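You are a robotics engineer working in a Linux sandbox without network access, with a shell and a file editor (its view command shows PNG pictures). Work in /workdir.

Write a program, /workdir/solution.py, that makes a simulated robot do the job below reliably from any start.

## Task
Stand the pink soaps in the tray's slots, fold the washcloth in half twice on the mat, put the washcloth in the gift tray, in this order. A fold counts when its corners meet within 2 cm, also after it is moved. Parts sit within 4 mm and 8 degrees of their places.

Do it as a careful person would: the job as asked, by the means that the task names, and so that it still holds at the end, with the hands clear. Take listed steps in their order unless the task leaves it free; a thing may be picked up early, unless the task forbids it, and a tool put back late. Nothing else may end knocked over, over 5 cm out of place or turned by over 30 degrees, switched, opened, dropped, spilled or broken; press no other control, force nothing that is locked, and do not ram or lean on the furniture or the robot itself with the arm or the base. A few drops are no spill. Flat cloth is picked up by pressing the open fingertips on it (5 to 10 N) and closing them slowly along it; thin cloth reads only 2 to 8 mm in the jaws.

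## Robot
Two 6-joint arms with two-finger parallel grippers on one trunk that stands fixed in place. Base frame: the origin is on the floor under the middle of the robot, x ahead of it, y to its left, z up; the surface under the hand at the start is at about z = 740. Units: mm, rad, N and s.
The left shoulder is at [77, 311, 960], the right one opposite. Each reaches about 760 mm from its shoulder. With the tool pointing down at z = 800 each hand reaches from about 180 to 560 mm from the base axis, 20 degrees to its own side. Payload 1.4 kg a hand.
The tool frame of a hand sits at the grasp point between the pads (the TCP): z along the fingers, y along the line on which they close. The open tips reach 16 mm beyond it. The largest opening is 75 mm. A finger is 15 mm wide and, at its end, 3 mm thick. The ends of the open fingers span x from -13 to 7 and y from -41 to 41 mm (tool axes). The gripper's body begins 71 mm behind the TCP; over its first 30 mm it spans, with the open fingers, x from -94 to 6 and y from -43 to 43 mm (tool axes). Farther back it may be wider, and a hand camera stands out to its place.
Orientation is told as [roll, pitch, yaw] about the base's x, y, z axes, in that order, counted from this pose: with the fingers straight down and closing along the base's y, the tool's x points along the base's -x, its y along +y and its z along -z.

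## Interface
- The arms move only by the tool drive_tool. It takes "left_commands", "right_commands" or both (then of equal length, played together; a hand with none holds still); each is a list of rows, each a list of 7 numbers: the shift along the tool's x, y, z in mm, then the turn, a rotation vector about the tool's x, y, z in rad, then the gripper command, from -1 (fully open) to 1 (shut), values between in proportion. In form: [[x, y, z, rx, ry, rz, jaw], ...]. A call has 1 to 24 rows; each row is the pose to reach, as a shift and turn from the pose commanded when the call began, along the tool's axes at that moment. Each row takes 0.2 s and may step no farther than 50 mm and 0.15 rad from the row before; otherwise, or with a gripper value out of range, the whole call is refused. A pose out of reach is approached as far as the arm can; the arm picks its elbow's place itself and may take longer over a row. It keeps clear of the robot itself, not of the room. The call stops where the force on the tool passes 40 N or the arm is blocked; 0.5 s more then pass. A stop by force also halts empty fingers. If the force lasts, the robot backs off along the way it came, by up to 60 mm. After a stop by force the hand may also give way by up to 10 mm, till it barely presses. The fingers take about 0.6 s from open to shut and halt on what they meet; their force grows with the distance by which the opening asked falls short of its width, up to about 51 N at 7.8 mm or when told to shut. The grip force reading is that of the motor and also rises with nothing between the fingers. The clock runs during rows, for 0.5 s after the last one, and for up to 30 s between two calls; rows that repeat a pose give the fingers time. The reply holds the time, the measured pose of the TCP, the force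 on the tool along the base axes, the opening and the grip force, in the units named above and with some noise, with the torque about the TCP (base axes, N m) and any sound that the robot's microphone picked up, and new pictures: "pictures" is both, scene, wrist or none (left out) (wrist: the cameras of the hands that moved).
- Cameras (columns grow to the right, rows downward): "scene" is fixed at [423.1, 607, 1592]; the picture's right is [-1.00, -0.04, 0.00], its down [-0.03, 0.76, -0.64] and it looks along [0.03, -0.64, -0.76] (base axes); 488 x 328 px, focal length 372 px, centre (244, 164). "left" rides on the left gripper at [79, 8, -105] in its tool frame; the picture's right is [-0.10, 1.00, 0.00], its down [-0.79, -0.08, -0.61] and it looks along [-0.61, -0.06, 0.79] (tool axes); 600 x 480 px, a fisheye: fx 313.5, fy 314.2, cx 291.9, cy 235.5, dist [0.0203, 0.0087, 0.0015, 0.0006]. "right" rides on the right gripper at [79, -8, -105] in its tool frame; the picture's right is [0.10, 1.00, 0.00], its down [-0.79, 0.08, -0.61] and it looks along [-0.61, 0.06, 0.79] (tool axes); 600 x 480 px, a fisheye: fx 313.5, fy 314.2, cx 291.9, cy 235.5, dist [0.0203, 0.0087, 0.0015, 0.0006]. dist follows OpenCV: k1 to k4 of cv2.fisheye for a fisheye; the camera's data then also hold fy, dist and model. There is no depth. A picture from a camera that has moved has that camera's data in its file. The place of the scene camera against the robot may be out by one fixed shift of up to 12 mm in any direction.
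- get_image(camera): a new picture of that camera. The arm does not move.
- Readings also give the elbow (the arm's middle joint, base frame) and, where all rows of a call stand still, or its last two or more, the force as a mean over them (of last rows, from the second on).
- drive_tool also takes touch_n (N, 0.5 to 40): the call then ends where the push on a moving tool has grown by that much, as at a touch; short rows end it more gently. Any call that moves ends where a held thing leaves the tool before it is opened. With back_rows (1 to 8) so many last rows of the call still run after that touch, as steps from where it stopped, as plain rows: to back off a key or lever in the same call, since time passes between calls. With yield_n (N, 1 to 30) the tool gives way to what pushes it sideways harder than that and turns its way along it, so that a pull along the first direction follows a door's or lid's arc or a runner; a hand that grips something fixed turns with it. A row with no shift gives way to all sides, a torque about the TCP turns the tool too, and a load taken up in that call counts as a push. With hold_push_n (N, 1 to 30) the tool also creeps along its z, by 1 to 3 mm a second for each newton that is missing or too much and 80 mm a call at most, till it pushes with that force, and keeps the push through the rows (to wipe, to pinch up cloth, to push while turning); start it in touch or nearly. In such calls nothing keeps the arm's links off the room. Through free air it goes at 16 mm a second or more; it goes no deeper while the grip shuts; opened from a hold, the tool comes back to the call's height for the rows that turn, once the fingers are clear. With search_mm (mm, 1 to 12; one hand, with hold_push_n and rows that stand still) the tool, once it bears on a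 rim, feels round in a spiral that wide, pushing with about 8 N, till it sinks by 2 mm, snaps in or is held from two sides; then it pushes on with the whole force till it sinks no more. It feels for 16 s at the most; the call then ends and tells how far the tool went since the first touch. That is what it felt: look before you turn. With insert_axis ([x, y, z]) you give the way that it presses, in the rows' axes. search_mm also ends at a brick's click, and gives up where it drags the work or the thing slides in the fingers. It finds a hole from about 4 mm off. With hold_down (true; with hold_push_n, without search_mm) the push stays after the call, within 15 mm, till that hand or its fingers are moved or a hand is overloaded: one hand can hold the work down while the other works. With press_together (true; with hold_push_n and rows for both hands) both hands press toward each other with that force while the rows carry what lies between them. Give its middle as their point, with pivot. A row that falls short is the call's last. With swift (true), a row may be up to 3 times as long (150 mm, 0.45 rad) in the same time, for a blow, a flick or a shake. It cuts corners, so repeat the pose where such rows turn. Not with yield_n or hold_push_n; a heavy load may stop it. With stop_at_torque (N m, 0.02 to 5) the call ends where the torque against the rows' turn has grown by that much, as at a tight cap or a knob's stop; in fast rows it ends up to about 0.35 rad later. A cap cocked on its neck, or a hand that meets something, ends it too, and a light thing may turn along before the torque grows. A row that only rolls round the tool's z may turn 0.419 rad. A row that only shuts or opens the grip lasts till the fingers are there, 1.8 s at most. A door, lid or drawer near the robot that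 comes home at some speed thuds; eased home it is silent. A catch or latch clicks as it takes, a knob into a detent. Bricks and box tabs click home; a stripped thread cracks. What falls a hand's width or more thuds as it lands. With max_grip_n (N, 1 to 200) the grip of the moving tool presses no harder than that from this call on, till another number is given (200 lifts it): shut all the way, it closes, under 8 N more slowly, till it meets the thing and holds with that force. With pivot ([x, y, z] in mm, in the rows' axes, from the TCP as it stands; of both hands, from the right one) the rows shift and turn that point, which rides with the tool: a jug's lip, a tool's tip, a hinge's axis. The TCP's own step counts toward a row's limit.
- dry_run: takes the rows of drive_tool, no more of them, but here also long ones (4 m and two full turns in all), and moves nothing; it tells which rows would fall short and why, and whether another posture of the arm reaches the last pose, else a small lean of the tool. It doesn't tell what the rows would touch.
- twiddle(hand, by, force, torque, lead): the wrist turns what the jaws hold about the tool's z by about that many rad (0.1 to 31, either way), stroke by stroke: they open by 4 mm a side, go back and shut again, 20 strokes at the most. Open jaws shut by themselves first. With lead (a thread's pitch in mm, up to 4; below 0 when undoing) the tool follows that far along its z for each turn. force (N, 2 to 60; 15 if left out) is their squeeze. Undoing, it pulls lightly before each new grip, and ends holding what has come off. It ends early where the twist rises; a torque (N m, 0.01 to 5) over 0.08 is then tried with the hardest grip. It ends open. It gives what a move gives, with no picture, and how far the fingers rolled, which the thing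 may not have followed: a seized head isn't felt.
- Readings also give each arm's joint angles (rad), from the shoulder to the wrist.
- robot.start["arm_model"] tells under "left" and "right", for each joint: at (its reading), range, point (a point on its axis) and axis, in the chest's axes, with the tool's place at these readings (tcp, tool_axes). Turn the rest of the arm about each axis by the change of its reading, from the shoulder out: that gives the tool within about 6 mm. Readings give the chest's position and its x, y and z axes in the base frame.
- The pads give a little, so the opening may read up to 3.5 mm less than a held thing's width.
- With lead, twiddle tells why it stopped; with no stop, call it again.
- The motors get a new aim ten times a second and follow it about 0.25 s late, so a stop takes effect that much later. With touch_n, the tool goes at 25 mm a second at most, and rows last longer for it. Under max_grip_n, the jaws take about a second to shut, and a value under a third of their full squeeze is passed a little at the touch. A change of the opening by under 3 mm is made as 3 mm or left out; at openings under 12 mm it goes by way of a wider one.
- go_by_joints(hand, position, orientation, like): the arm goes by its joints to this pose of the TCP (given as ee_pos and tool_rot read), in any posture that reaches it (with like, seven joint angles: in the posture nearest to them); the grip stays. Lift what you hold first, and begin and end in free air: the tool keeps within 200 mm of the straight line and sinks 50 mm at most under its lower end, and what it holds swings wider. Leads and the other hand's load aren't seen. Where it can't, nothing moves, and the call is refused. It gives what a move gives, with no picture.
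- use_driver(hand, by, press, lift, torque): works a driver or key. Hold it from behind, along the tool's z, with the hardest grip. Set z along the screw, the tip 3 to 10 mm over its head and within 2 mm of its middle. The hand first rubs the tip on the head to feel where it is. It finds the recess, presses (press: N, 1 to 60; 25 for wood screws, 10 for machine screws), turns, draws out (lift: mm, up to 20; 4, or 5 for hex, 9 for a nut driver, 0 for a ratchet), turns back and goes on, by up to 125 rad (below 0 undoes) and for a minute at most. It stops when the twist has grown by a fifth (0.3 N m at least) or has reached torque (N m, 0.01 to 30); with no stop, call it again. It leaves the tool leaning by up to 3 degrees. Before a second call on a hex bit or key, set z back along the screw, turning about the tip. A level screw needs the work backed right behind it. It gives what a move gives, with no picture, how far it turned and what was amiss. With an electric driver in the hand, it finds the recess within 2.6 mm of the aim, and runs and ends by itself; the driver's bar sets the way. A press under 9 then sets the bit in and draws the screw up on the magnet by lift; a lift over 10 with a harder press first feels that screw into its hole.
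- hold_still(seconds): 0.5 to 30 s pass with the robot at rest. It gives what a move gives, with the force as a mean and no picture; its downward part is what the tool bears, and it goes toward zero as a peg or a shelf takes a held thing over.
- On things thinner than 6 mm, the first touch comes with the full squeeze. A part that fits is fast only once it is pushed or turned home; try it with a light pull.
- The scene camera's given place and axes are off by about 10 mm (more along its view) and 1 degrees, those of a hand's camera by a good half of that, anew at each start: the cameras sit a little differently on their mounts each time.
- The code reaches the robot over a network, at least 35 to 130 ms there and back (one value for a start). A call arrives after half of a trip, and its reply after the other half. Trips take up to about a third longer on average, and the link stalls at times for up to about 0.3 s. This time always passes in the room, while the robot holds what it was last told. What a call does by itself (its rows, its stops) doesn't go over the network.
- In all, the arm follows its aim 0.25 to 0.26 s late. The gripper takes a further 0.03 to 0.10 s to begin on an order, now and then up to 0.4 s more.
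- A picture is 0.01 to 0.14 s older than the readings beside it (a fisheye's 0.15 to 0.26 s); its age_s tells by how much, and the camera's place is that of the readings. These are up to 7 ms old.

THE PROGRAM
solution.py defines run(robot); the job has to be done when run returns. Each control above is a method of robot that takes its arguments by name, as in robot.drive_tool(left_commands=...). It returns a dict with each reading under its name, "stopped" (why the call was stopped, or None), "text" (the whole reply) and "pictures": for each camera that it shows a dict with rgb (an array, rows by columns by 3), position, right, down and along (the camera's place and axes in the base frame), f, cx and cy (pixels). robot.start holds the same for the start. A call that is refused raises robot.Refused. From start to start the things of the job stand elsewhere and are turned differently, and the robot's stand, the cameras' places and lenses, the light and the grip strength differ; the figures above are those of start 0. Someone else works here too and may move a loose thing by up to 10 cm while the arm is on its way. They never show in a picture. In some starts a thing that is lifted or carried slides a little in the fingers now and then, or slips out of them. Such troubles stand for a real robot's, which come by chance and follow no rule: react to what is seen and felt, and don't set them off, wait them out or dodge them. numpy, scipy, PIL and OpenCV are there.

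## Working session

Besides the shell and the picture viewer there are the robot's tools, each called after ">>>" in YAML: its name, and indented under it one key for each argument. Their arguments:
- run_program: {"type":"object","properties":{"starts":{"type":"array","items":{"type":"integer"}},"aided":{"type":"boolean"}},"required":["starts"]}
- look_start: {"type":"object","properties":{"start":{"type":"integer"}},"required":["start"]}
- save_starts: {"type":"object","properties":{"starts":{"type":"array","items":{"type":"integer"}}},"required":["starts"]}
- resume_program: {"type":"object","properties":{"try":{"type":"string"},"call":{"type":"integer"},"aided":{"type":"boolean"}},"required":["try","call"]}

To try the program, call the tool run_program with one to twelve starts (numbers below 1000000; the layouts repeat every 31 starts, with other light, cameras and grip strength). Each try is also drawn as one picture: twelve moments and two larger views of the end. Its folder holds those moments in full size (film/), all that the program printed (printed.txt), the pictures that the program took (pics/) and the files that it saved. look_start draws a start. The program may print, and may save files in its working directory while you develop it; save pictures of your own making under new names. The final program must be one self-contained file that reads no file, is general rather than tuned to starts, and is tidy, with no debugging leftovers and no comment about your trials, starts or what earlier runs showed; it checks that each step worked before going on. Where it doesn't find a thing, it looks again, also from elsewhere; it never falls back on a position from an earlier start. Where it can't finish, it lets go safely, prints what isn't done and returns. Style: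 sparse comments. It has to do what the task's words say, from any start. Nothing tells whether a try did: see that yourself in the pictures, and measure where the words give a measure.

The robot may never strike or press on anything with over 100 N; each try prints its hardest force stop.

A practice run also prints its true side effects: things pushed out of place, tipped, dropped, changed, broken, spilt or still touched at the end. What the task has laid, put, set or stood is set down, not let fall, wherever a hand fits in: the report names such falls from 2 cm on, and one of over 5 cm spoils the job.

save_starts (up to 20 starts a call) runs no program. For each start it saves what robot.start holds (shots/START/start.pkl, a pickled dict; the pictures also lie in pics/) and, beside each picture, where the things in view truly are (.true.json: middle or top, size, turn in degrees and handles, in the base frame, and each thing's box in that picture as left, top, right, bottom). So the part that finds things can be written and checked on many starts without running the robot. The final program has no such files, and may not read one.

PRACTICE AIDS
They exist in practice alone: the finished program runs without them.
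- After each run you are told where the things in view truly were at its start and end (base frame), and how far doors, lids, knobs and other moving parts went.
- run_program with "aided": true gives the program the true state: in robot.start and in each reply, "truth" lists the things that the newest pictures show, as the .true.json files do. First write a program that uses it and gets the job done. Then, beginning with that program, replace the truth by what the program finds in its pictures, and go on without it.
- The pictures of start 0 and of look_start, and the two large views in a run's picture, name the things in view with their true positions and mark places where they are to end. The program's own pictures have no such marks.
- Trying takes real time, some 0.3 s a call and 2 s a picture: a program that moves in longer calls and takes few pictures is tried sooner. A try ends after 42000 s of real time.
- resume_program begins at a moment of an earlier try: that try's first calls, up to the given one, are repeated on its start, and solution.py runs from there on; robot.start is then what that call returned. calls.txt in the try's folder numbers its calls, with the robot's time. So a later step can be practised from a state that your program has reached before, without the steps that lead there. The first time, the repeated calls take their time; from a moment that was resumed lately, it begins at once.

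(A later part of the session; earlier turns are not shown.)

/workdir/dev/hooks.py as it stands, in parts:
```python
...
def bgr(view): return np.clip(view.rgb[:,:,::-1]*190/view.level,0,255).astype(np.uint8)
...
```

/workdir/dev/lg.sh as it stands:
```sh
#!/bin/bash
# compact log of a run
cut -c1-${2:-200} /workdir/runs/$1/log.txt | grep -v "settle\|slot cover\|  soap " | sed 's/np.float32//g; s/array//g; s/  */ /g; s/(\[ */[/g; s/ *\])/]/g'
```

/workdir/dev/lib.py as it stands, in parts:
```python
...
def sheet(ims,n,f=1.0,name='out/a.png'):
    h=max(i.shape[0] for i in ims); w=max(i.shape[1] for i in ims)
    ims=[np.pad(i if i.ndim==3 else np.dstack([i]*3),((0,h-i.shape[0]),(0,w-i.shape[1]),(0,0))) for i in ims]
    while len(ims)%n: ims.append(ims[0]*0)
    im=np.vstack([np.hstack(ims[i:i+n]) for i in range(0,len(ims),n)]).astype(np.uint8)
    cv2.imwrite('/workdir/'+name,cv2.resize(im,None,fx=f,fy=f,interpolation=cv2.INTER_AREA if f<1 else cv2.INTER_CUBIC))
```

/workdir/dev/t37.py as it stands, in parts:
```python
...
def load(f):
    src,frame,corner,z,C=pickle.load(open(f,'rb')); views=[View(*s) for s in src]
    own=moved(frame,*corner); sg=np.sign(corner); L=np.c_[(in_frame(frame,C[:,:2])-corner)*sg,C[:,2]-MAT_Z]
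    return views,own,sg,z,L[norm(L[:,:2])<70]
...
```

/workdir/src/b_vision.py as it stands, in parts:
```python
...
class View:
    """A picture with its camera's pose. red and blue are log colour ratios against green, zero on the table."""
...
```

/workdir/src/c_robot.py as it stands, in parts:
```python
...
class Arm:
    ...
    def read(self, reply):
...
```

```bash
cd /workdir; cat src/b_vision.py
```

```text
# ---------------------------------------------------------------- pictures

def sample(image, pixels):
    pixels = np.asarray(pixels, np.float32)
    shape = pixels.shape[:-1]
    out = cv2.remap(image, pixels.reshape(-1, shape[-1], 2), None, cv2.INTER_LINEAR,
                    borderMode=cv2.BORDER_CONSTANT, borderValue=0)
    return out.reshape(shape + image.shape[2:])


def disc(radius):
    return cv2.getStructuringElement(cv2.MORPH_ELLIPSE, (2 * int(radius) + 1,) * 2)


def ramp(x, low, high):
    return np.clip((x - low) / (high - low), 0, 1).astype(np.float32)


def given_pose(picture):
    axes = np.array([picture["right"], picture["down"], picture["along"]], float).T
    return np.array(picture["position"], float), rot(rotvec(axes))


class Grid:
    """A level raster over the table, indexed by x and then y."""

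    def __init__(self, centre, half, step):
        self.step = step
        self.origin = np.asarray(centre[:2], float) - half
        self.shape = tuple(np.round(2 * np.broadcast_to(half, 2) / step).astype(int) + 1)
        self.xy = self.origin + step * np.moveaxis(np.indices(self.shape), 0, -1)

    def points(self, z):
        return np.dstack([self.xy, np.broadcast_to(float(z), self.shape)])

    def place(self, index):
        return self.origin + self.step * np.asarray(index, float)

    def read(self, image, points):
        index = (np.asarray(points)[..., :2] - self.origin) / self.step
        return sample(image.astype(np.float32), np.atleast_2d(index[..., ::-1])).reshape(index.shape[:-1])

    def box(self, pose, half):
        local = to_local(pose, self.points(pose[0][2]))
        return (np.abs(local[..., :2]) <= half[:2]).all(-1)


class Heap:
    """Something shapeless that covers the marked cells of a grid up to a height."""

    def __init__(self, grid, mask, top):
        self.grid, self.mask, self.top = grid, mask, top
        self.distance = ndimage.distance_transform_edt(~mask) * grid.step if mask.any() else np.full(grid.shape, 1e3)

    def gap(self, points):
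        index = np.clip(np.round((points[..., :2] - self.grid.origin) / self.grid.step).astype(int), 0, np.array(self.grid.shape) - 1)
        beside, above = self.distance[index[..., 0], index[..., 1]], points[..., 2] - self.top
        return np.where(beside > 0, np.hypot(beside, np.maximum(above, 0)), above)


class View:
    """A picture with its camera's pose. red and blue are log colour ratios against green, zero on the table."""

    def __init__(self, picture, pose, white=None, hidden=None):
        self.pose = pose
        self.focal = np.array([picture["f"], picture.get("fy", picture["f"])], float)
        self.centre = np.array([picture["cx"], picture["cy"]], float)
        self.dist = picture.get("dist")
        rgb = picture["rgb"].astype(np.float32)
        smooth = np.log(cv2.GaussianBlur(rgb, (0, 0), 0.8) + 2)
        chroma = smooth[..., [0, 2]] - smooth[..., 1:2]
        self.rgb = cv2.GaussianBlur(rgb, (0, 0), 0.5)
        self.grey = self.rgb.mean(2)
        self.level = np.percentile(self.grey, 85)
        self.white = self.table_colour(chroma) if white is None else white
        self.red, self.blue = np.moveaxis((chroma - self.white).astype(np.float32), 2, 0)
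        self.open = np.ones_like(self.grey) if hidden is None else (~hidden).astype(np.float32)
        self.open[self.grey < 0.06 * self.level] = 0
        self.lit = ramp(self.grey, 0.1 * self.level, 0.2 * self.level)

    def unmasked(self):
        view = copy.copy(self)
        view.open = np.ones_like(self.open)
        return view

    def table_colour(self, chroma):
        pixels = self.project(Grid((500, -50), np.array([250, 450]), 8).points(TABLE_Z))
        grey, colour = sample(self.grey, pixels).ravel(), sample(chroma, pixels).reshape(-1, 2)
        plain = (grey > 5) & (colour[:, 1] > -0.35) & (colour[:, 0] - colour[:, 1] < 0.45)
        return np.median(colour[plain & (grey >= np.percentile(grey[plain], 60))], axis=0)

    def bend(self, angle):
        k, s = self.dist, angle * angle
        return 1 + s * (k[0] + s * (k[1] + s * (k[2] + s * k[3])))

    def project(self, points):
        X = to_local(self.pose, points)
        if self.dist is None:
            return X[..., :2] / np.maximum(X[..., 2:], 1e-3) * self.focal + self.centre
        radius = norm(X[..., :2]) + 1e-9
        angle = np.arctan2(radius, X[..., 2])
        return X[..., :2] * (angle * self.bend(angle) / radius)[..., None] * self.focal + self.centre

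    def rays(self, pixels):
        m = (np.asarray(pixels, float) - self.centre) / self.focal
        radius = norm(m) + 1e-9
        angle = np.arctan(radius)
        if self.dist is not None:
            for _ in range(8):
                angle = radius / self.bend(angle)
        local = np.concatenate([m * (np.sin(angle) / radius)[..., None], np.cos(angle)[..., None]], -1)
        return local @ self.pose[1].T

    def on_plane(self, pixels, z):
        rays = self.rays(pixels)
        return self.pose[0] + rays * ((z - self.pose[0][2]) / np.minimum(rays[..., 2], -1e-3))[..., None]

    def look_up(self, image, points):
        return sample(image, self.project(points))

    def sees(self, points):
        return self.look_up(self.open, points) > 0.9

    def wood(self):
        hue = -self.blue / np.maximum(self.red, 0.02)
        return ramp(self.red, 0.1, 0.16) * ramp(hue, 0.8, 1.1) * ramp(-hue, -2.7, -2.3) * self.lit

    def yellow(self):
        """Wood in the cloth's shadow looks yellow too, but is redder than the most of what does."""
        rough = ramp(-self.blue, 0.22, 0.34) * ramp(-self.blue - 2.4 * self.red, -0.04, 0.04) * self.lit
        tint = self.red + 0.13 * self.blue
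        return rough * ramp(np.median(np.r_[tint[rough > 0.9], 0.06]) - tint, -0.095, -0.055)

    def green(self):
        return ramp(-self.red, 0.14, 0.22) * self.lit

    def pink(self):
        return ramp(self.red + 0.8 * self.blue, 0.05, 0.13) * ramp(self.red, 0.08, 0.14) * self.lit

    def pinkness(self):
        return np.maximum(self.red + 0.8 * self.blue, 0) * self.lit

    def plain(self):
        return ramp(-np.abs(self.red + 0.02), -0.13, -0.08) * ramp(-np.abs(self.blue), -0.18, -0.12) * self.lit


# ---------------------------------------------------------------- fitting outlines

def outline(corners, step, inset=2.0):
    """Points along a closed outline, and its direction at each."""
    points, directions = [], []
    for a, b in zip(corners, np.roll(corners, -1, axis=0)):
        length = norm(b - a)
        along = np.linspace(inset, length - inset, max(int(length / step), 2))
        points.append(a + along[:, None] * (b - a) / length)
        directions.append(np.tile((b - a) / length, (len(along), 1)))
    return np.vstack(points), np.vstack(directions)


def level_outline(centre, half, step):
    """Points round a level rectangle, with the direction along it and the one out of it."""
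    corners = np.array([[1, -1, 0], [1, 1, 0], [-1, 1, 0], [-1, -1, 0]]) * [half[0], half[1], 0] + centre
    points, along = outline(corners.astype(float), step, 2.5)
    return points, along, np.cross(along, UP)


def mat_model(eye):
    points, along, out = level_outline([0, 0, 0], [MAT_HALF] * 2, 6)
    points[((eye - points) * out).sum(1) > 0, 2] -= 1.5
    return [(points, along, out, is_mat_edge)]


def tray_model(eye, filled=()):
    points, along, out = level_outline([0, 0, TRAY_HEIGHT], TRAY_HALF, 5)
    points[((eye - points) * out).sum(1) > 0, 2] = 0
    slots = [(*level_outline([SLOT_X, y, TRAY_HEIGHT], SLOT_HALF, 3), is_slot_edge) for i, y in enumerate(SLOT_YS) if i not in filled]
    return [(points, along, out, is_tray_edge)] + slots


def soap_model(eye):
    """The rounded edges between a face that is turned to the eye and one that is not."""
    edges = []
    for axis, a, b in itertools.product(range(3), (-1, 1), (-1, 1)):
        first, second, direction = np.roll(np.eye(3), -axis - 1, axis=0)
        middle = (a * first + b * second) * (SOAP_HALF - SOAP_ROUNDING)
        if (a * first @ (eye - middle) > 0) != (b * second @ (eye - middle) > 0):
            out = unit(np.cross(direction, eye - middle))
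            out *= np.sign(out @ (a * first + b * second))
            span = np.arange(3 - SOAP_HALF[axis], SOAP_HALF[axis] - 2.9, 0.75 if axis == 1 else 1.2)[:, None]
            test = is_soap_end if axis == 1 and middle[2] > 0 else is_soap_edge
            edges.append((middle + SOAP_ROUNDING * out + span * direction, 0 * span + direction, 0 * span + out, test))
    return edges


def is_mat_edge(inside, outside):
    ratio = np.log((outside.grey + 1e-3) / (inside.grey + 1e-3))
    return ((ratio > 0.2) & (ratio < 1.2) & (inside.grey > 0.12) & (np.abs(inside.red + 0.06) < 0.07) & (inside.red < outside.red - 0.015)
            & (np.abs(inside.blue - 0.02) < 0.11) & (np.abs(outside.red) < 0.07) & (np.abs(outside.blue) < 0.12))


def is_wood(side):
    return (side.red > 0.12) & (side.blue < -0.9 * side.red) & (side.blue > -2.6 * side.red)


def is_tray_edge(inside, outside):
    return is_wood(inside) & (outside.red < 0.09) & (outside.blue > -0.17) & (outside.grey > 0.25)


def is_slot_edge(inside, outside):
    return is_wood(outside) & (inside.red > 0.08) & (inside.blue < -0.6 * inside.red) & (outside.grey > 1.12 * inside.grey)


def is_soap_end(inside, outside):
    """An edge that can't be the border of a pale stripe."""
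    soapy = (inside.red > -0.03) & (inside.blue > -0.22) & (inside.grey > 0.15)
    apart = (outside.grey < 0.8 * inside.grey) | (outside.blue < -0.28)
    return soapy & apart & (outside.red + 0.8 * outside.blue < 0.08) & (outside.soap < 0.5)


def is_soap_edge(inside, outside):
    pink_inside, pink_outside = (side.red + 0.8 * side.blue for side in (inside, outside))
    pink = (pink_inside > 0.07) & (inside.grey > 0.15) & (pink_outside < np.maximum(0.06, 0.4 * pink_inside))
    return (pink & (outside.soap < 0.5)) | ((inside.soap > 0.3) & is_soap_end(inside, outside))


class Shades:
    def __init__(self, values):
        self.grey, self.red, self.blue, self.soap = np.moveaxis(values, -1, 0)


def soap_mask(view, distance):
    """The soaps with their pale stripes filled in, as seen from that far."""
    radius = np.clip(5.5 * view.focal[0] / distance, 2, 16)
    return cv2.morphologyEx(view.pink(), cv2.MORPH_CLOSE, disc(radius))


def trace_edges(view, layers, points, along, out, test, reach):
    """For each model point: the outward normal in the picture, the edge's offset along it, whether one was found."""
    pixels = view.project(points)
    tangent = unit(view.project(points + 0.5 * along) - pixels)
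    normal = tangent[:, ::-1] * [1, -1]
    normal *= np.sign(((view.project(points + 0.5 * out) - pixels) * normal).sum(1))[:, None]
    line = pixels[:, None] + np.arange(-reach - 4, reach + 5)[None, :, None] * normal[:, None]
    profile = [sum(sample(layer, line + s * tangent[:, None]) for s in (-1.2, 0, 1.2)) / 3 for layer in layers]
    colour, shades, clear = profile
    slope = norm(colour[:, 4:-2] - colour[:, 2:-4])
    before, here, after = slope[:, :-2], slope[:, 1:-1], slope[:, 2:]
    good = (here >= before) & (here > after) & (here > 0.3 * norm(colour[:, 7:-1] - colour[:, 1:-7]))
    good &= test(Shades(shades[:, 1:-7]), Shades(shades[:, 7:-1])) & (np.minimum(clear[:, 1:-7], clear[:, 7:-1]) > 0.99)
    offsets = np.arange(-reach, reach + 1)
    merit = good * here * np.exp(-(offsets / reach) ** 2)
    best = (np.arange(len(points)), merit.argmax(1))
    a, b, c = before[best], here[best], after[best]
    offset = offsets[best[1]] + np.clip(0.5 * (a - c) / np.minimum(a - 2 * b + c, -1e-9), -0.5, 0.5)
    return normal, offset, merit[best] > 0, clear[:, reach + 4] > 0.99


class Fit:
    """A model laid onto the edges in some views. The guess is trusted within sigmas along the given axes."""

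    def __init__(self, views, model, guess, sigmas, reaches, axes=np.eye(3)):
        self.pose = guess
        turn = np.kron(np.eye(2), axes)
        prior = turn @ np.diag(np.asarray(sigmas, float) ** -2) @ turn.T
        layers = []
        for view in views:
            soap = soap_mask(view, norm(view.pose[0] - guess[0])) if model is soap_model else 0 * view.grey
            layers.append((view.rgb, np.dstack([view.grey / view.level, view.red, view.blue, soap]).astype(np.float32), view.open))
        for reach in reaches:
            rows, offsets = self.measure(views, layers, model, reach)
            drift = np.r_[self.pose[0] - guess[0], rotvec(self.pose[1] @ guess[1].T)]
            step = np.zeros(6)
            for scale in (reach, reach / 2, reach / 4, reach / 6, reach / 8):
                weights = 1 / (1 + ((offsets - rows @ step) / max(scale, 0.5)) ** 2) / max(reach / 3, 1) ** 2
                self.information = rows.T @ (rows * weights[:, None])
                step = np.linalg.solve(self.information + prior, rows.T @ (weights * offsets) - prior @ drift)
            self.pose = self.pose[0] + step[:3], rot(step[3:]) @ self.pose[1]
        self.support = int((np.abs(offsets - rows @ step) < 1.0).sum())
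        self.spread = np.sqrt(np.diag(np.linalg.inv(self.information + prior)))

    def measure(self, views, layers, model, reach):
        rows, offsets, self.in_sight = [], [], 0
        self.marks = []  #dev
        for view, layer in zip(views, layers):
            for points, along, out, test in model(to_local(self.pose, view.pose[0])):
                points, along, out = to_world(self.pose, points), along @ self.pose[1].T, out @ self.pose[1].T
                normal, offset, found, in_sight = trace_edges(view, layer, points, along, out, test, reach)
                pixels = view.project(points)
                slope = np.stack([((view.project(points + 0.1 * e) - pixels) * normal).sum(1) for e in np.eye(3)], 1) / 0.1
                rows.append(np.hstack([slope, np.cross(points - self.pose[0], slope)])[found])
                offsets.append(offset[found])
                self.in_sight += int(in_sight.sum())
                self.marks.append((view, pixels, pixels + offset[:, None] * normal, found))  #dev
        return np.vstack(rows), np.concatenate(offsets)


# ---------------------------------------------------------------- finding things

WORK_AREA = ((470, -130), np.array([400, 640]))


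def match_shape(grid, images, template, radius, turns):
    """The best score at each cell, and the turn that gives it. template(x, y) gives one weight map per image."""
    span = np.arange(-int(radius / grid.step), int(radius / grid.step) + 1) * grid.step
    X, Y = np.meshgrid(span, span, indexing="ij")
    best, best_turn = np.full(grid.shape, -np.inf), np.zeros(grid.shape)
    for turn in turns:
        c, s = np.cos(turn), np.sin(turn)
        weights = template(c * X + s * Y, c * Y - s * X)
        score = sum(cv2.filter2D(image.astype(np.float32), -1, weight.astype(np.float32), borderType=cv2.BORDER_CONSTANT)
                    for image, weight in zip(images, weights))
        best_turn[score > best] = turn
        best = np.maximum(best, score)
    return best, best_turn


def share(region):
    return region / max(region.sum(), 1)


def box_distance(x, y, half):
    return np.maximum(np.abs(x) - half[0], np.abs(y) - half[1])


def peaks(grid, score, turn, z, count, apart):
    score = score.copy()
    for _ in range(count):
        index = np.unravel_index(score.argmax(), score.shape)
        yield score[index], (at_height(grid.place(index), z), rot_z(turn[index]))
        score[norm(grid.xy - grid.place(index)) < apart] = -np.inf


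def find_mat(view):
    """The mat's fit in one view, its x axis leading away from the robot; None if it doesn't show."""
    grid = Grid(*WORK_AREA, 6)
    points = grid.points(MAT_Z)
    plain = view.look_up(view.plain() * view.open, points)
    shade = np.log(np.maximum(view.look_up(view.grey, points), 1) / view.level)
    teal = plain * ramp(-view.look_up(cv2.blur(view.red, (5, 5)), points), 0.015, 0.04) * ramp(shade, -1.6, -1.3)
    bright = plain * ramp(shade, -0.65, -0.3)

    def template(x, y):
        d = box_distance(x, y, [MAT_HALF] * 2)
        inner, outer = share((d < 0) & (d > -20)), share((d > 0) & (d < 20))
        return inner - outer, outer - inner, 2 * share(d < 0)

    score, turn = match_shape(grid, [teal, bright, view.look_up(view.yellow(), points)], template, 275, np.arange(0, np.pi / 2, 0.05))
    fits = []
    for _, (centre, R) in peaks(grid, score, turn, MAT_Z, 3, 50):
        guess = centre, rot_z(heading(centre) + wrap(heading(R[:, 0]) - heading(centre), np.pi / 2))
        scale = view.focal[0] / norm(view.pose[0] - centre)
        reaches = [max(int(r * scale), 3) for r in (40, 28, 18, 10, 6, 3, 3)]
        fits.append(Fit([view], mat_model, guess, [30, 30, 25, 0.07, 0.07, 0.1], reaches))
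    fit = max(fits, key=lambda f: f.support)
    return fit if fit.support >= 70 else None


def find_tray(views, before=None, filled=()):
    """The tray's fit in some views; None if it doesn't show. Filled slots hide which way round it is, so it keeps that."""
    grid = Grid(*WORK_AREA, 5)
    woods, darks, seen = [], [], []
    for view in views:
        wood, top = view.wood(), grid.points(TABLE_Z + TRAY_HEIGHT)
        covered = view.look_up(np.maximum(1 - view.lit * view.open, view.pink()), top)
        seen.append(view.look_up(np.ones_like(wood), top) * (1 - covered))
        woods.append(np.minimum(view.look_up(wood, top), view.look_up(np.maximum(wood, 1 - view.lit), grid.points(TABLE_Z + 3))))
        shade = np.log(view.look_up(view.grey, top) + 2)
        darks.append(ramp(cv2.morphologyEx(shade, cv2.MORPH_BLACKHAT, disc(4)), 0.1, 0.4) * view.look_up(np.maximum(wood, 1 - view.lit), top))
    total = np.maximum(sum(seen), 1)
    wood = sum(s * (2 * w - 1) for s, w in zip(seen, woods)) / total
    dark = sum(s * d for s, d in zip(seen, darks)) / total

    def template(x, y):
        d = box_distance(x, y, TRAY_HALF)
        slots = np.any([box_distance(x - SLOT_X, y - slot, SLOT_HALF) < 0 for slot in SLOT_YS], axis=0)
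        return share(d < 0) - 0.7 * share((d > 0) & (d < 25)), share(slots) - share((d < 0) & (x > 55) & ~slots)

    score, turn = match_shape(grid, [wood, dark], template, 200, np.arange(0, 2 * np.pi, 0.07))
    guesses = [compose(pose, (np.zeros(3), rot_z(flip))) for _, pose in peaks(grid, score, turn, TABLE_Z, 2, 80) for flip in (0, np.pi)]
    guesses = [guess for guess in guesses if not filled or guess[1][:, 0] @ before[1][:, 0] >= 0]
    model = functools.partial(tray_model, filled=filled)
    fit = max((Fit(views, model, guess, [15, 15, 3, 0.015, 0.015, 0.1], (8, 5, 4, 3, 3)) for guess in guesses), key=lambda f: f.support)
    return fit if fit.support >= max(100, 0.3 * fit.in_sight) else None


def hull(views, masks, points, least=1.5):
    """For each point, the share of the views that see it in which it lies on the mask."""
    seen = sum(view.look_up(view.open, points) for view in views)
    return sum(view.look_up(mask * view.open, points) for view, mask in zip(views, masks)) / np.maximum(seen, least)


def without_holes(mask):
    filled = np.zeros(mask.shape, np.float32)
    for contour in cv2.findContours(cv2.morphologyEx(np.uint8(mask > 0.5), cv2.MORPH_CLOSE, disc(12)), cv2.RETR_EXTERNAL, cv2.CHAIN_APPROX_SIMPLE)[0]:
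        cv2.fillConvexPoly(filled, cv2.convexHull(contour), 1)
    return filled


def find_heap(views, masks, top):
    grid = Grid(*WORK_AREA, 5)
    mask = (hull(views, masks, grid.points(TABLE_Z + 18), 1) > 0.6).astype(np.uint8)
    return Heap(grid, cv2.morphologyEx(mask, cv2.MORPH_OPEN, disc(2)) > 0, top)


def soap_cover(views, soap):
    """The share of a soap's body that shows as soap in the views."""
    points = to_world(soap, np.array(list(itertools.product((-0.8, -0.3, 0.3, 0.8), repeat=3))) * SOAP_HALF)[None]
    return hull(views, [soap_mask(view, norm(view.pose[0] - soap[0])) for view in views], points, 0.5).mean()


def fit_resting_soap(views, guess, slack, reaches):
    """The fit of a soap that stands or lies level; None unless the views bear it out."""
    fit = Fit(views, soap_model, guess, [slack, slack, 0.4, 0.002, 0.002, slack / 40], reaches)
    snap_fit('soap', fit, 70)  #dev
    fit.cover = soap_cover(views, fit.pose)
    return fit if fit.support >= max(25, 0.2 * fit.in_sight) and fit.cover > 0.7 else None


class Pattern:
    """The stripes on a soap as one view shows them, by which it is followed in later ones."""

    def __init__(self, view, soap):
        faces = []
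        for axis, sign in itertools.product(range(3), (-1, 1)):
            spans = [[sign * half] if i == axis else np.arange(-2 - half, half + 2.1) for i, half in enumerate(SOAP_HALF)]
            faces += [[*point, *sign * np.eye(3)[axis]] for point in itertools.product(*spans)]
        self.points, self.normals = np.hsplit(np.array(faces), 2)
        self.shades = view.look_up(view.pinkness(), to_world(soap, self.points))
        self.known = self.facing(view, soap) & view.sees(to_world(soap, self.points))

    def facing(self, view, soap):
        return (unit(to_local(soap, view.pose[0]) - self.points) * self.normals).sum(1) > 0.3

    def follow(self, view, guess, axes, turns=True, above=-np.inf):
        """The soap's pose, sought by shifts along some axes and turns about the second of them."""
        use = self.known & self.facing(view, guess) & (self.points[:, 2] > above)
        image, shades = view.pinkness(), unit(self.shades[use] - self.shades[use].mean())

        def poses(moves):
            return guess[0] + moves[..., :3] @ axes.T, axes @ rot_y(moves[..., 3] * turns / 50) @ axes.T @ guess[1]

        def misses(moves):
            seen = view.look_up(image, carried(poses(moves), self.points[use]))
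            return np.c_[unit(seen - seen.mean(1, keepdims=True)) - shades, 0.01 * moves]

        moves = np.array(list(itertools.product(np.arange(-15, 16, 1.5), [0], np.arange(-15, 19, 1.5), [0])))
        move = moves[norm(misses(moves)).argmin()]
        for _ in range(20):
            miss = misses(move + 0.25 * np.vstack([np.zeros(4), np.eye(4), -np.eye(4)]))
            move = move - np.clip(np.linalg.lstsq(2 * (miss[1:5] - miss[5:]).T, miss[0], rcond=None)[0], -1, 1)
        note('  pattern', diff(poses(move), guess), 1 - miss[0] @ miss[0] / 2, use.sum())  #dev
        return poses(move)


def find_soaps(views):
    """The poses of the soaps that stand or lie on the bench."""
    grid = Grid(*WORK_AREA, 3)
    masks = [soap_mask(view, 1.15 * (view.pose[0][2] - TABLE_Z)) for view in views]
    low, middle, high = (hull(views, masks, grid.points(z)) ** 2 for z in (748, 760, 786))
    guesses = []
    for tilt, half, images in ((0, SOAP_HALF[:2], (low + middle + high) / 3), (np.pi / 2, SOAP_HALF[::2], (low + middle - high) / 2)):
        def template(x, y):
            d = box_distance(x, y, half)
            return [share(d < 0) - 0.7 * share((d > 0) & (d < 9))]

        score, turn = match_shape(grid, [images], template, 50, np.arange(0, np.pi, 0.1))
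        for value, (centre, R) in peaks(grid, score, turn, TABLE_Z + (12.5 if tilt else 27.5), 8, 26):
            if value > 0.25:
                guesses.append((centre, R @ rot_x(tilt)))
    fits = filter(None, (fit_resting_soap(views, guess, 6, (8, 6, 4, 3, 3)) for guess in guesses))
    soaps = []
    for fit in sorted(fits, key=lambda f: -f.support):
        inside = Box(fit.pose, 0.6 * SOAP_HALF).corners()
        if all(Box(soap, SOAP_HALF).gap(np.vstack([inside, fit.pose[0]])).min() > 0 for soap in soaps):
            soaps.append(fit.pose)
            note('  soap', fit.pose[0], np.degrees(heading(fit.pose[1][:, 0])), abs(fit.pose[1][2, 1]) < 0.7, fit.support, fit.in_sight, fit.cover)  #dev
    return soaps


def fingertips(greys):
    """The pixels of the two open fingertips and the mask of the gripper, from pictures at various poses."""
    grey = np.percentile(greys, 80, axis=0).astype(np.float32)
    local = cv2.GaussianBlur(cv2.dilate(grey, disc(45)), (0, 0), 10)
    dark = cv2.morphologyEx((grey < 0.5 * np.minimum(local, np.percentile(grey, 70))).astype(np.uint8), cv2.MORPH_OPEN, disc(1))
    labels, _ = ndimage.label(dark)
    height, width = grey.shape
    gripper = labels == np.bincount(labels[-60:, width // 3:2 * width // 3].ravel())[1:].argmax() + 1
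    tips = []
    for first, last in ((width // 5, width // 2), (width // 2, 4 * width // 5)):
        top = np.nonzero(gripper[:, first:last].any(1))[0][0]
        rows, columns = np.nonzero(gripper[top:top + 4, first:last])
        tips.append([first + columns.mean(), top + rows.mean()])
    return np.array(tips), gripper
```

```bash
cd /workdir; dev/lg.sh 053_start9 170 | sed -n '1,/SOAPS DONE/p' | grep -v "slot (\|] hover\|in hand\|gripped" | head -70
```

```text
[24 33s] left errors [ 0.45 -0.63 0.62] [ 0.53 -0.68 -0.06 0.04 0.5 0.57 1.08 1.38 -1.54] [ -0.96 1.61 -12.95] [-0.53 -0.39 -0.11 -0.12] misfits [5.78 4.03 8.61 
[44 70s] right errors [ 0.8 -0.24 0.32] [-0.64 -0.45 0.05 0.04 0.22 0.43 1.02 -0.57 -0.38] [-1.63 -0.9 6.26] [-0.66 -0.06 -0.07 -0.13] misfits [5.78 4.03 8.61 5.
[54 90s] tray [ 556.82 -224.09 741.48 -7.83] 632 1074 []
[63 108s] heaps [30000, 5500]
[63 108s] PICK slot 3 0.74 right [339.72 244.28 768.25 44.44] 24.00 40.00
[70 126s] pattern [-0.95 -0.62 -0.2 0. 0. 0. ] 0.98 1711
[71 128s] PLACE [ 660.22 -162.74 773.59 -7.83] True
[73 132s] pattern [-0.49 0.3 0.17 0. 0.12 -0. ] 0.98 1484
[78 141s] entering [-0.37 0.3 13.32 -0.42 0.08 -0.12] [4.9 0.4 1.3]
[79 142s] seated [-1.74 -0.66 -0.92 -0.45 0.12 -0.13] [-6. -1.8 5.2]
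[82 145s] pattern [ 0.08 -0.68 2.82 0. 0.54 -0. ] 0.98 469
[82 145s] PICK slot 2 2.77 left [437.68 226.56 768.13 -23.92] 24.00 0.00
[89 158s] pattern [-1.67 -0.52 0.17 0. 0. 0. ] 0.97 2271
[90 161s] ! ['stopped in row 5 (left hand): the held thing left the tool; the commanded pose is now the measured one']
[91 162s] SURPRISE a soap slipped out of the fingers
[99 176s] tray [ 556.4 -223.27 742.16 -7.7 ] 788 946 [3]
[108 192s] heaps [28600, 5625]
[108 192s] PICK slot 2 2.77 left [433.83 223.19 767.17 -24.45] 24.00 0.00
[114 204s] pattern [-0.42 -0.59 0.29 0. 0. 0. ] 0.97 2217
[115 206s] ! ['stopped in row 5 (left hand): the held thing left the tool; the commanded pose is now the measured one']
[116 208s] SURPRISE a soap slipped out of the fingers
[124 221s] tray [ 556.76 -223.03 742.87 -7.92] 750 927 [3]
[133 234s] heaps [28650, 4850]
[133 234s] PICK slot 2 2.77 left [428.52 220.95 767.01 -24.55] 24.00 0.00
[140 250s] pattern [ 0.26 -0.54 2.76 0. 0. 0. ] 0.97 2257
[141 252s] PLACE [351.96 -73.37 769. 30. ] False
[143 255s] pattern [-0.01 0.62 -0.66 0. 0.33 -0. ] 0.91 2718
[145 258s] stood [ 0.66 3.39 0.69 0.92 -0.25 -0.01]
[147 262s] PICK slot 2 0.61 right [350.83 -70.1 769. 29.99] 24.00 35.00
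[154 277s] pattern [-0.58 0.2 -0.14 0. 0. 0. ] 0.99 1711
[155 279s] PLACE [ 653.05 -211.21 775.63 -7.92] True
[157 282s] pattern [ -0.18 -0.06 -10.18 0. -0.22 -0. ] 0.99 1476
[162 290s] entering [ 0.27 0.09 13.95 0.23 0.1 -0.09] [-0.1 -0.1 0. ]
[163 292s] seated [-1.89 -0.42 -1.4 -0.26 0.4 -0.27] [-0.1 -0.2 3.6]
[166 295s] pattern [-0.52 -0.98 -0.08 -0. -0.11 -0. ] 0.98 461
[166 295s] PICK slot 1 2.66 left [521.11 240.77 766.22 44.67] 24.00 5.00
[174 310s] pattern [ 0.95 0.17 -1.3 0. 0. 0. ] 0.68 3422
[175 312s] PLACE [351.96 -73.37 769. 0. ] False
[176 314s] ! ['stopped in row 6 (left hand): the held thing left the tool; the commanded pose is now the measured one']
[177 316s] SURPRISE a soap slipped out of the fingers
[186 333s] tray [ 557.23 -223.77 743.33 -7.83] 421 760 [2, 3]
[195 346s] heaps [29425, 5925]
[195 346s] PICK slot 1 2.88 left [621.65 301.68 767.91 1.22] 24.00 25.00
[201 360s] pattern [-1.58 -0.28 1.24 0. 0. 0. ] 0.91 3422
[202 362s] PLACE [ 352.06 -108.37 769. 0. ] False
[204 366s] pattern [-0.26 0.42 -3.53 -0. -0.13 0. ] 0.99 2518
[206 369s] stood [-3.32 3.69 -0.05 0.79 0.66 0.15]
[208 373s] PICK slot 1 1.68 right [ 348.74 -104.68 769. 0.15] 24.00 30.00
[215 388s] pattern [-0.05 -0.07 -0.09 0. 0. 0. ] 0.93 2597
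[216 390s] PLACE [ 647.25 -261.74 774. -7.83] True
[218 393s] pattern [ 0.87 -0.24 0.04 0. 0.33 -0. ] 0.99 1938
[222 400s] entering [ 0.52 0.27 16.85 -0.24 -0.31 0.11] [0.2 0.2 0.2]
[223 402s] seated [-1.88 -0.41 -0.88 -0.29 0.17 -0.18] [-9.6 -1.7 3.3]
[226 405s] pattern [-1.92 -0.44 2.83 -0. -0.43 0. ] 0.90 923
[226 405s] PICK slot 0 4.58 left [ 573.05 98.96 752.01 -135.94] 54.00 50.00
[233 419s] pattern [ 0.82 -0.71 1.46 0. 0. 0. ] 0.97 1711
[234 421s] PLACE [350.99 241.62 767. 30. ] False
[237 428s] pattern [-2.52 0.65 -0.66 -0.25 -0. -0. ] 0.99 1352
[239 431s] stood [ 1.68 -0.39 -0.85 0.11 -0.36 0.08]
[241 434s] PICK slot 0 0.74 right [352.64 242.12 767. 30.07] 24.00 40.00
[248 450s] pattern [0.44 0.14 0.08 0. 0. 0. ] 0.93 1711
[249 452s] PLACE [ 640.43 -311.27 773.45 -7.83] True
[251 457s] pattern [-0.73 -0.62 -2.79 -0. -0.93 -0. ] 0.99 1445
[254 462s] entering [-0.49 -0.58 11.97 -0.25 0.19 -0.21] [ 0.5 -0.7 0.7]
[255 463s] seated [-0.95 -1.14 -0.61 -0.32 0.09 -0.27] [-3.6 0. 4.4]
[258 467s] pattern [ 1.77 -0.51 0.33 -0.02 -2.39 -0. ] 0.91 430
[267 486s] tray [ 556.32 -223.01 742.11 -7.89] 325 472 [0, 1, 2, 3]
[268 492s] SOAPS DONE
```

```bash
cd /workdir; dev/lg.sh 053_start9 230 | sed -n '/SOAPS DONE/,$p' | head -40; ls runs/053_start9/pics | sed -n '1,400p' | grep png | awk -F_ '$1>=290 && $1<=330' | tr '\n' ' '; ls runs/053_start9/pics | wc -l; grep -n "get_image" runs/053_start9/calls.txt | sed -n '125,150p'
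```

```text
[268 492s] SOAPS DONE
[269 492s] tray? 8.67
[278 508s] look [419.68 42.72] 29584 True [0.78 1.08 2.26 2.97 3.11] C (448,27,3) (523,-57,3) (315,32,3) (440,164,4) span 236
[278 508s] plan [461.45 91.96 0. 1. 1. ] cost 3.41 1.00 [('left', [[-34.0, 0.0], [105.0, -20.0]], ('right', [[101.0, 10.0], [45.0, 30.0]]]
[278 508s] SPREAD [[422.23, 137.83], [335.98, 19.63]]
[284 519s] pressed [-1.3 -0.5 1.1 6.2] [-1.8 -1. 1.5 7. ]
[286 526s] shut (6.0, [1.51, 2.34]) (6.5, [4.4 , 0.94]) C (448,27,3) (523,-57,3) (336,40,12) (424,143,9) span 223
[291 539s] led (4.0, [-1.79, -17.08, 8.04]) (4.5, [-2.17, 19.37, 10.]) C (337,211,5) (342,-65,6) (584,6,37) (573,191,28) span 345
[294 542s] tray? None
[303 558s] look [476.93 75.12] 78376 True [0.54 0.73 0.85 0.97] C (-124,119,5) (-120,-157,6) (151,-153,5) (152,121,5) span 388
[303 558s] flat? [477.15 75.48 0.02 1. ] [0.05 0.98 2.33 3.7 4.48]
[304 558s] FLAT C (-138,138,5) (-138,-138,6) (133,-139,5) (138,135,5) span 388
[304 558s] plan [452.59 47.93 5.5 1. 477.15 75.48 0.02 1. 1. ] cost 3.02 2.27 [('left', [[-89.0, -10.0], [-135.0, -20.0]], ('right', [[91.0, 30.0], [45.0, 30.0]]]
[305 558s] FOLD 1 1.00 C (-138,138,5) (-138,-138,6) (133,-139,5) (138,135,5) span 388
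[307 564s] SURPRISE the washcloth is no longer where it was
[308 564s] tray? None
[317 585s] look [476.02 75.72] 77232 True [0.57 0.79 0.84 0.85] C (-124,119,5) (-120,-157,6) (151,-153,5) (152,121,5) span 388
[317 585s] flat? [476.24 75.75 0.02 1. ] [-1.2 -0.68 1.2 3.39 3.52]
[318 585s] FLAT C (-137,138,5) (-137,-138,6) (134,-139,5) (139,135,5) span 388
[318 585s] plan [452.59 47.93 5.5 1. 476.24 75.75 0.02 1. 1. ] cost 2.99 2.26 [('left', [[-89.0, -10.0], [-135.0, -20.0]], ('right', [[91.0, 30.0], [45.0, 30.0]]]
[319 585s] FOLD 1 1.00 C (-137,138,5) (-137,-138,6) (134,-139,5) (139,135,5) span 388
[322 594s] SURPRISE the washcloth is no longer where it was
[323 594s] tray? None
[332 614s] look [475.52 75.92] 77673 True [0.71 0.87 0.87 0.9 3.96] C (-124,119,5) (-120,-157,6) (151,-153,5) (152,121,5) span 388
[332 614s] flat? [475.4 76.08 0.02 1. ] [-1.53 -0.75 1.56 4.39 4.83]
[333 614s] FLAT C (-136,138,5) (-137,-138,6) (134,-140,5) (140,134,5) span 388
[333 614s] plan [452.59 47.93 5.5 1. 475.4 76.08 0.02 1. 1. ] cost 2.98 2.25 [('left', [[-89.0, -10.0], [-135.0, -20.0]], ('right', [[91.0, 30.0], [45.0, 30.0]]]
[334 614s] FOLD 1 1.00 C (-136,138,5) (-137,-138,6) (134,-140,5) (140,134,5) span 388
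[337 622s] SURPRISE the washcloth is no longer where it was
[338 622s] tray? None
[346 634s] look [475.06 75. ] 77968 True [0.66 0.71 0.9 0.98 3.97] C (-124,119,5) (-120,-157,6) (151,-153,5) (152,121,5) span 388
[346 634s] plan [461.45 91.96 0. 1. 1. ] cost 0.46 0.46 [('left', [[-136.0, -20.0], [-45.0, 30.0]], ('right', [[136.0, 10.0], [45.0, 30.0]]]
[346 634s] SPREAD [[357.69, 187.5], [363.05, -43.92]]
[352 645s] pressed [-4.3 -0.4 1.6 6.5] [-3.7 -1.5 1.7 7.5]
[354 652s] shut (4.2, [0.07, -3.6]) (3.5, [-3.72, -2.38]) C (-99,94,9) (-103,-137,13) (151,-153,5) (152,121,5) span 362
[358 664s] led (2.5, [-3.81, -1.57, 1.91]) (3.2, [-1.47, 1.75, 4.27]) C (107,122,14) (111,-120,25) (-143,-130,3) (-131,148,3) span 362
[361 667s] tray? None
[369 678s] look [460.59 96.51] 77923 True [0.61 0.84 0.84 1.01 3.93] C (142,139,6) (134,-132,6) (-143,-130,3) (-131,148,3) span 391
[369 678s] flat? [461.59 96.76 -0.03 1. ] [-0.7 -0.52 1.48 5.98 6.16]
[370 678s] FLAT C (137,139,6) (139,-132,6) (-138,-139,3) (-137,139,3) span 391
290_right.png 297_right.png 300_scene.png 302_right.png 304_right.png 307_right.png 309_scene.png 310_scene.png 312_right.png 314_right.png 317_right.png 318_scene.png 320_left.png 321_right.png 326_scene.png 606
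338:338 622.1 s get_image
341:341 628.5 s get_image
343:343 631.8 s get_image
345:345 634.3 s get_image
346:346 634.5 s get_image
348:348 640.9 s get_image
349:349 641.0 s get_image
354:354 652.5 s get_image
358:358 663.6 s get_image
361:361 667.2 s get_image
364:364 673.9 s get_image
366:366 676.3 s get_image
368:368 678.2 s get_image
369:369 678.4 s get_image
370:370 678.5 s get_image
371:371 680.0 s get_image
373:373 684.1 s get_image
374:374 684.2 s get_image
377:377 691.3 s get_image
379:379 693.6 s get_image
381:381 697.2 s get_image
382:382 697.4 s get_image
383:383 697.6 s get_image
384:384 699.0 s get_image
386:386 703.5 s get_image
387:387 703.6 s get_image
```

```bash
cd /workdir; sed -n '304,308p' runs/053_start9/calls.txt; ls runs/053_start9/pics | grep -n "^30\|^31\|^32" | grep png | tr '\n' ' '; cat dev/lib.py | head -60
```

```text
304 558.2 s get_image
305 559.9 s get_image
306 564.4 s drive_tool
307 564.5 s get_image
308 564.6 s get_image
180:300_scene.png 182:302_right.png 184:304_right.png 186:307_right.png 188:309_scene.png 190:310_scene.png 192:312_right.png 194:314_right.png 196:317_right.png 198:318_scene.png 200:320_left.png 202:321_right.png 204:326_scene.png import glob,pickle,json,time,os,sys
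for _f in sorted(glob.glob('/workdir/src/*.py')): exec(compile(open(_f).read(),_f,'exec'))
exec(compile(open('/workdir/dev/hooks.py').read(),'hooks','exec'))
np.set_printoptions(precision=2,suppress=True,linewidth=220)
def things(s):
    o={}
    for c in ['scene','right','left']:
        for t in json.load(open(f'/workdir/shots/{s%31}/pics/000_{c}.true.json'))['things']: o[(t['name'],tuple(t.get('centre',t.get('top'))))]=t
    return list(o.values())
def sheet(ims,n,f=1.0,name='out/a.png'):
    h=max(i.shape[0] for i in ims); w=max(i.shape[1] for i in ims)
    ims=[np.pad(i if i.ndim==3 else np.dstack([i]*3),((0,h-i.shape[0]),(0,w-i.shape[1]),(0,0))) for i in ims]
    while len(ims)%n: ims.append(ims[0]*0)
    im=np.vstack([np.hstack(ims[i:i+n]) for i in range(0,len(ims),n)]).astype(np.uint8)
    cv2.imwrite('/workdir/'+name,cv2.resize(im,None,fx=f,fy=f,interpolation=cv2.INTER_AREA if f<1 else cv2.INTER_CUBIC))
```

```bash
cd /workdir; cat > dev/t50.py <<'E'
exec(open('/workdir/dev/lib.py').read())
ims=[cv2.imread('runs/053_start9/pics/%s.png'%n) for n in ('320_left','321_right','307_right')]
sheet([np.clip(i*(200/np.percentile(i,90)),0,255) for i in ims],3,0.8)
E
python3 dev/t50.py
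```

```text
(no output)
```

View /workdir/out/a.png

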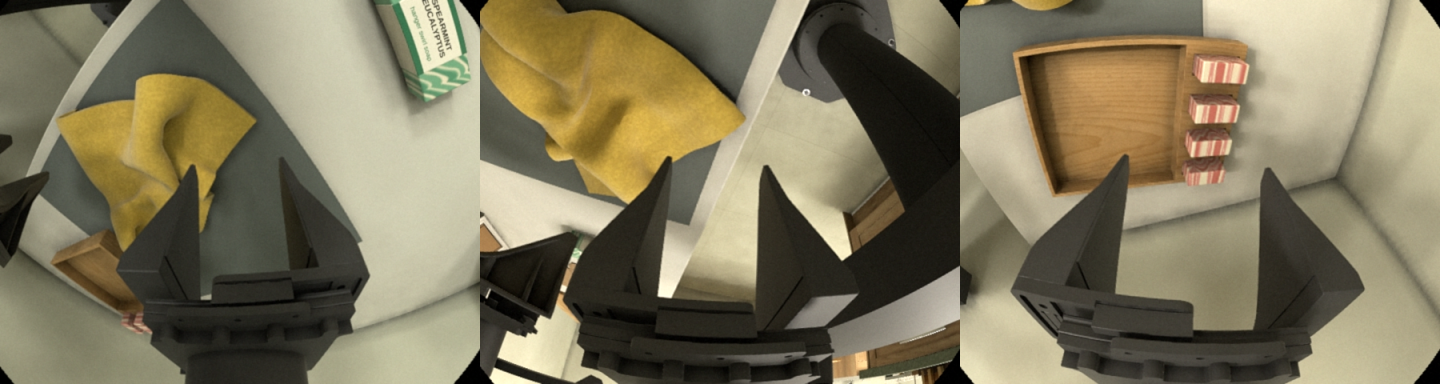

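```bash
cd /workdir; cat runs/053_start9/pics/320_left.json | head -c 700; echo; ls runs/053_start9/pics | grep png | awk -F_ '$1>=326 && $1<=400' | tr '\n' ' '
```

```text
{"position": [380.6, 211.5, 932.1], "right": [0.607, 0.7844, -0.1273], "down": [0.6513, -0.3993, 0.6452], "along": [0.4553, -0.4746, -0.7533], "f": 313.5, "cx": 291.9, "cy": 235.5, "fy": 314.2, "dist": [0.0203, 0.0087, 0.0015, 0.0006], "model": "fisheye", "age_s": 0.204}
326_scene.png 331_scene.png 334_scene.png 337_left.png 340_left.png 342_left.png 343_scene.png 344_scene.png 345_scene.png 347_left.png 348_scene.png 351_left.png 353_left.png 356_left.png 357_scene.png 358_scene.png 359_scene.png 362_left.png 363_scene.png 366_left.png 368_left.png 371_left.png 372_scene.png 373_scene.png 374_scene.png 377_left.png 378_scene.png 381_left.png 383_left.png 385_left.png 386_scene.png 388_left.png 389_right.png 394_scene.png 398_scene.png 
```

```bash
cd /workdir; cat > dev/t50.py <<'E'
exec(open('/workdir/dev/lib.py').read())
ims=[cv2.imread('runs/053_start9/pics/%s.png'%n) for n in ('347_left','362_left','377_left')]
sheet([np.clip(i*(200/np.percentile(i,90)),0,255) for i in ims],3,0.8)
E
python3 dev/t50.py
```

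```text
(no output)
```

View /workdir/out/a.png

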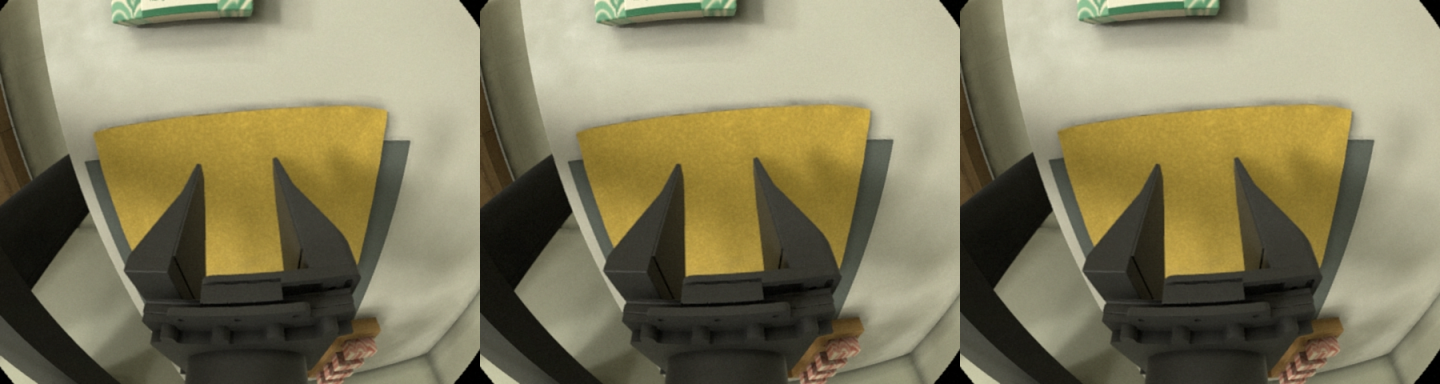

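```bash
cd /workdir; cat exp/e31.py; ls runs/053_start9/k* | head -40 | tr '\n' ' '; cat > dev/t50.py <<'E'
exec(open('/workdir/dev/lib.py').read())
fs=sorted(glob.glob('runs/053_start9/k*hover*.pkl'))+sorted(glob.glob('runs/053_start9/k*closed*.pkl'))
ims=[]
for f in fs[1:3]+fs[-2:]:
    d=pickle.load(open(f,'rb')); v=View(*d[0][0]); im=bgr(v).copy()
    c,_=cv2.findContours(np.uint8(d[0][0][3]),cv2.RETR_LIST,cv2.CHAIN_APPROX_NONE); cv2.drawContours(im,c,-1,(0,0,255),1); ims.append(im[120:,60:540])
sheet(ims,4,0.9)
E
python3 dev/t50.py
```

```text
_T['no redo']=True
runs/053_start9/k001_tour_left.pkl runs/053_start9/k002_tour_right.pkl runs/053_start9/k003_tray.pkl runs/053_start9/k004_stock.pkl runs/053_start9/k005_hover.pkl runs/053_start9/k006_closed.pkl runs/053_start9/k007_over.pkl runs/053_start9/k008_released.pkl runs/053_start9/k009_hover.pkl runs/053_start9/k010_closed.pkl runs/053_start9/k011_tray.pkl runs/053_start9/k012_stock.pkl runs/053_start9/k013_hover.pkl runs/053_start9/k014_closed.pkl runs/053_start9/k015_tray.pkl runs/053_start9/k016_stock.pkl runs/053_start9/k017_hover.pkl runs/053_start9/k018_closed.pkl runs/053_start9/k019_over.pkl runs/053_start9/k020_hover.pkl runs/053_start9/k021_closed.pkl runs/053_start9/k022_over.pkl runs/053_start9/k023_released.pkl runs/053_start9/k024_hover.pkl runs/053_start9/k025_closed.pkl runs/053_start9/k026_tray.pkl runs/053_start9/k027_stock.pkl runs/053_start9/k028_hover.pkl runs/053_start9/k029_closed.pkl runs/053_start9/k030_over.pkl runs/053_start9/k031_hover.pkl runs/053_start9/k032_closed.pkl runs/053_start9/k033_over.pkl runs/053_start9/k034_released.pkl runs/053_start9/k035_hover.pkl runs/053_start9/k036_closed.pkl runs/053_start9/k037_over.pkl runs/053_start9/k038_hover.pkl runs/053_start9/k039_closed.pkl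 runs/053_start9/k040_over.pkl 
```

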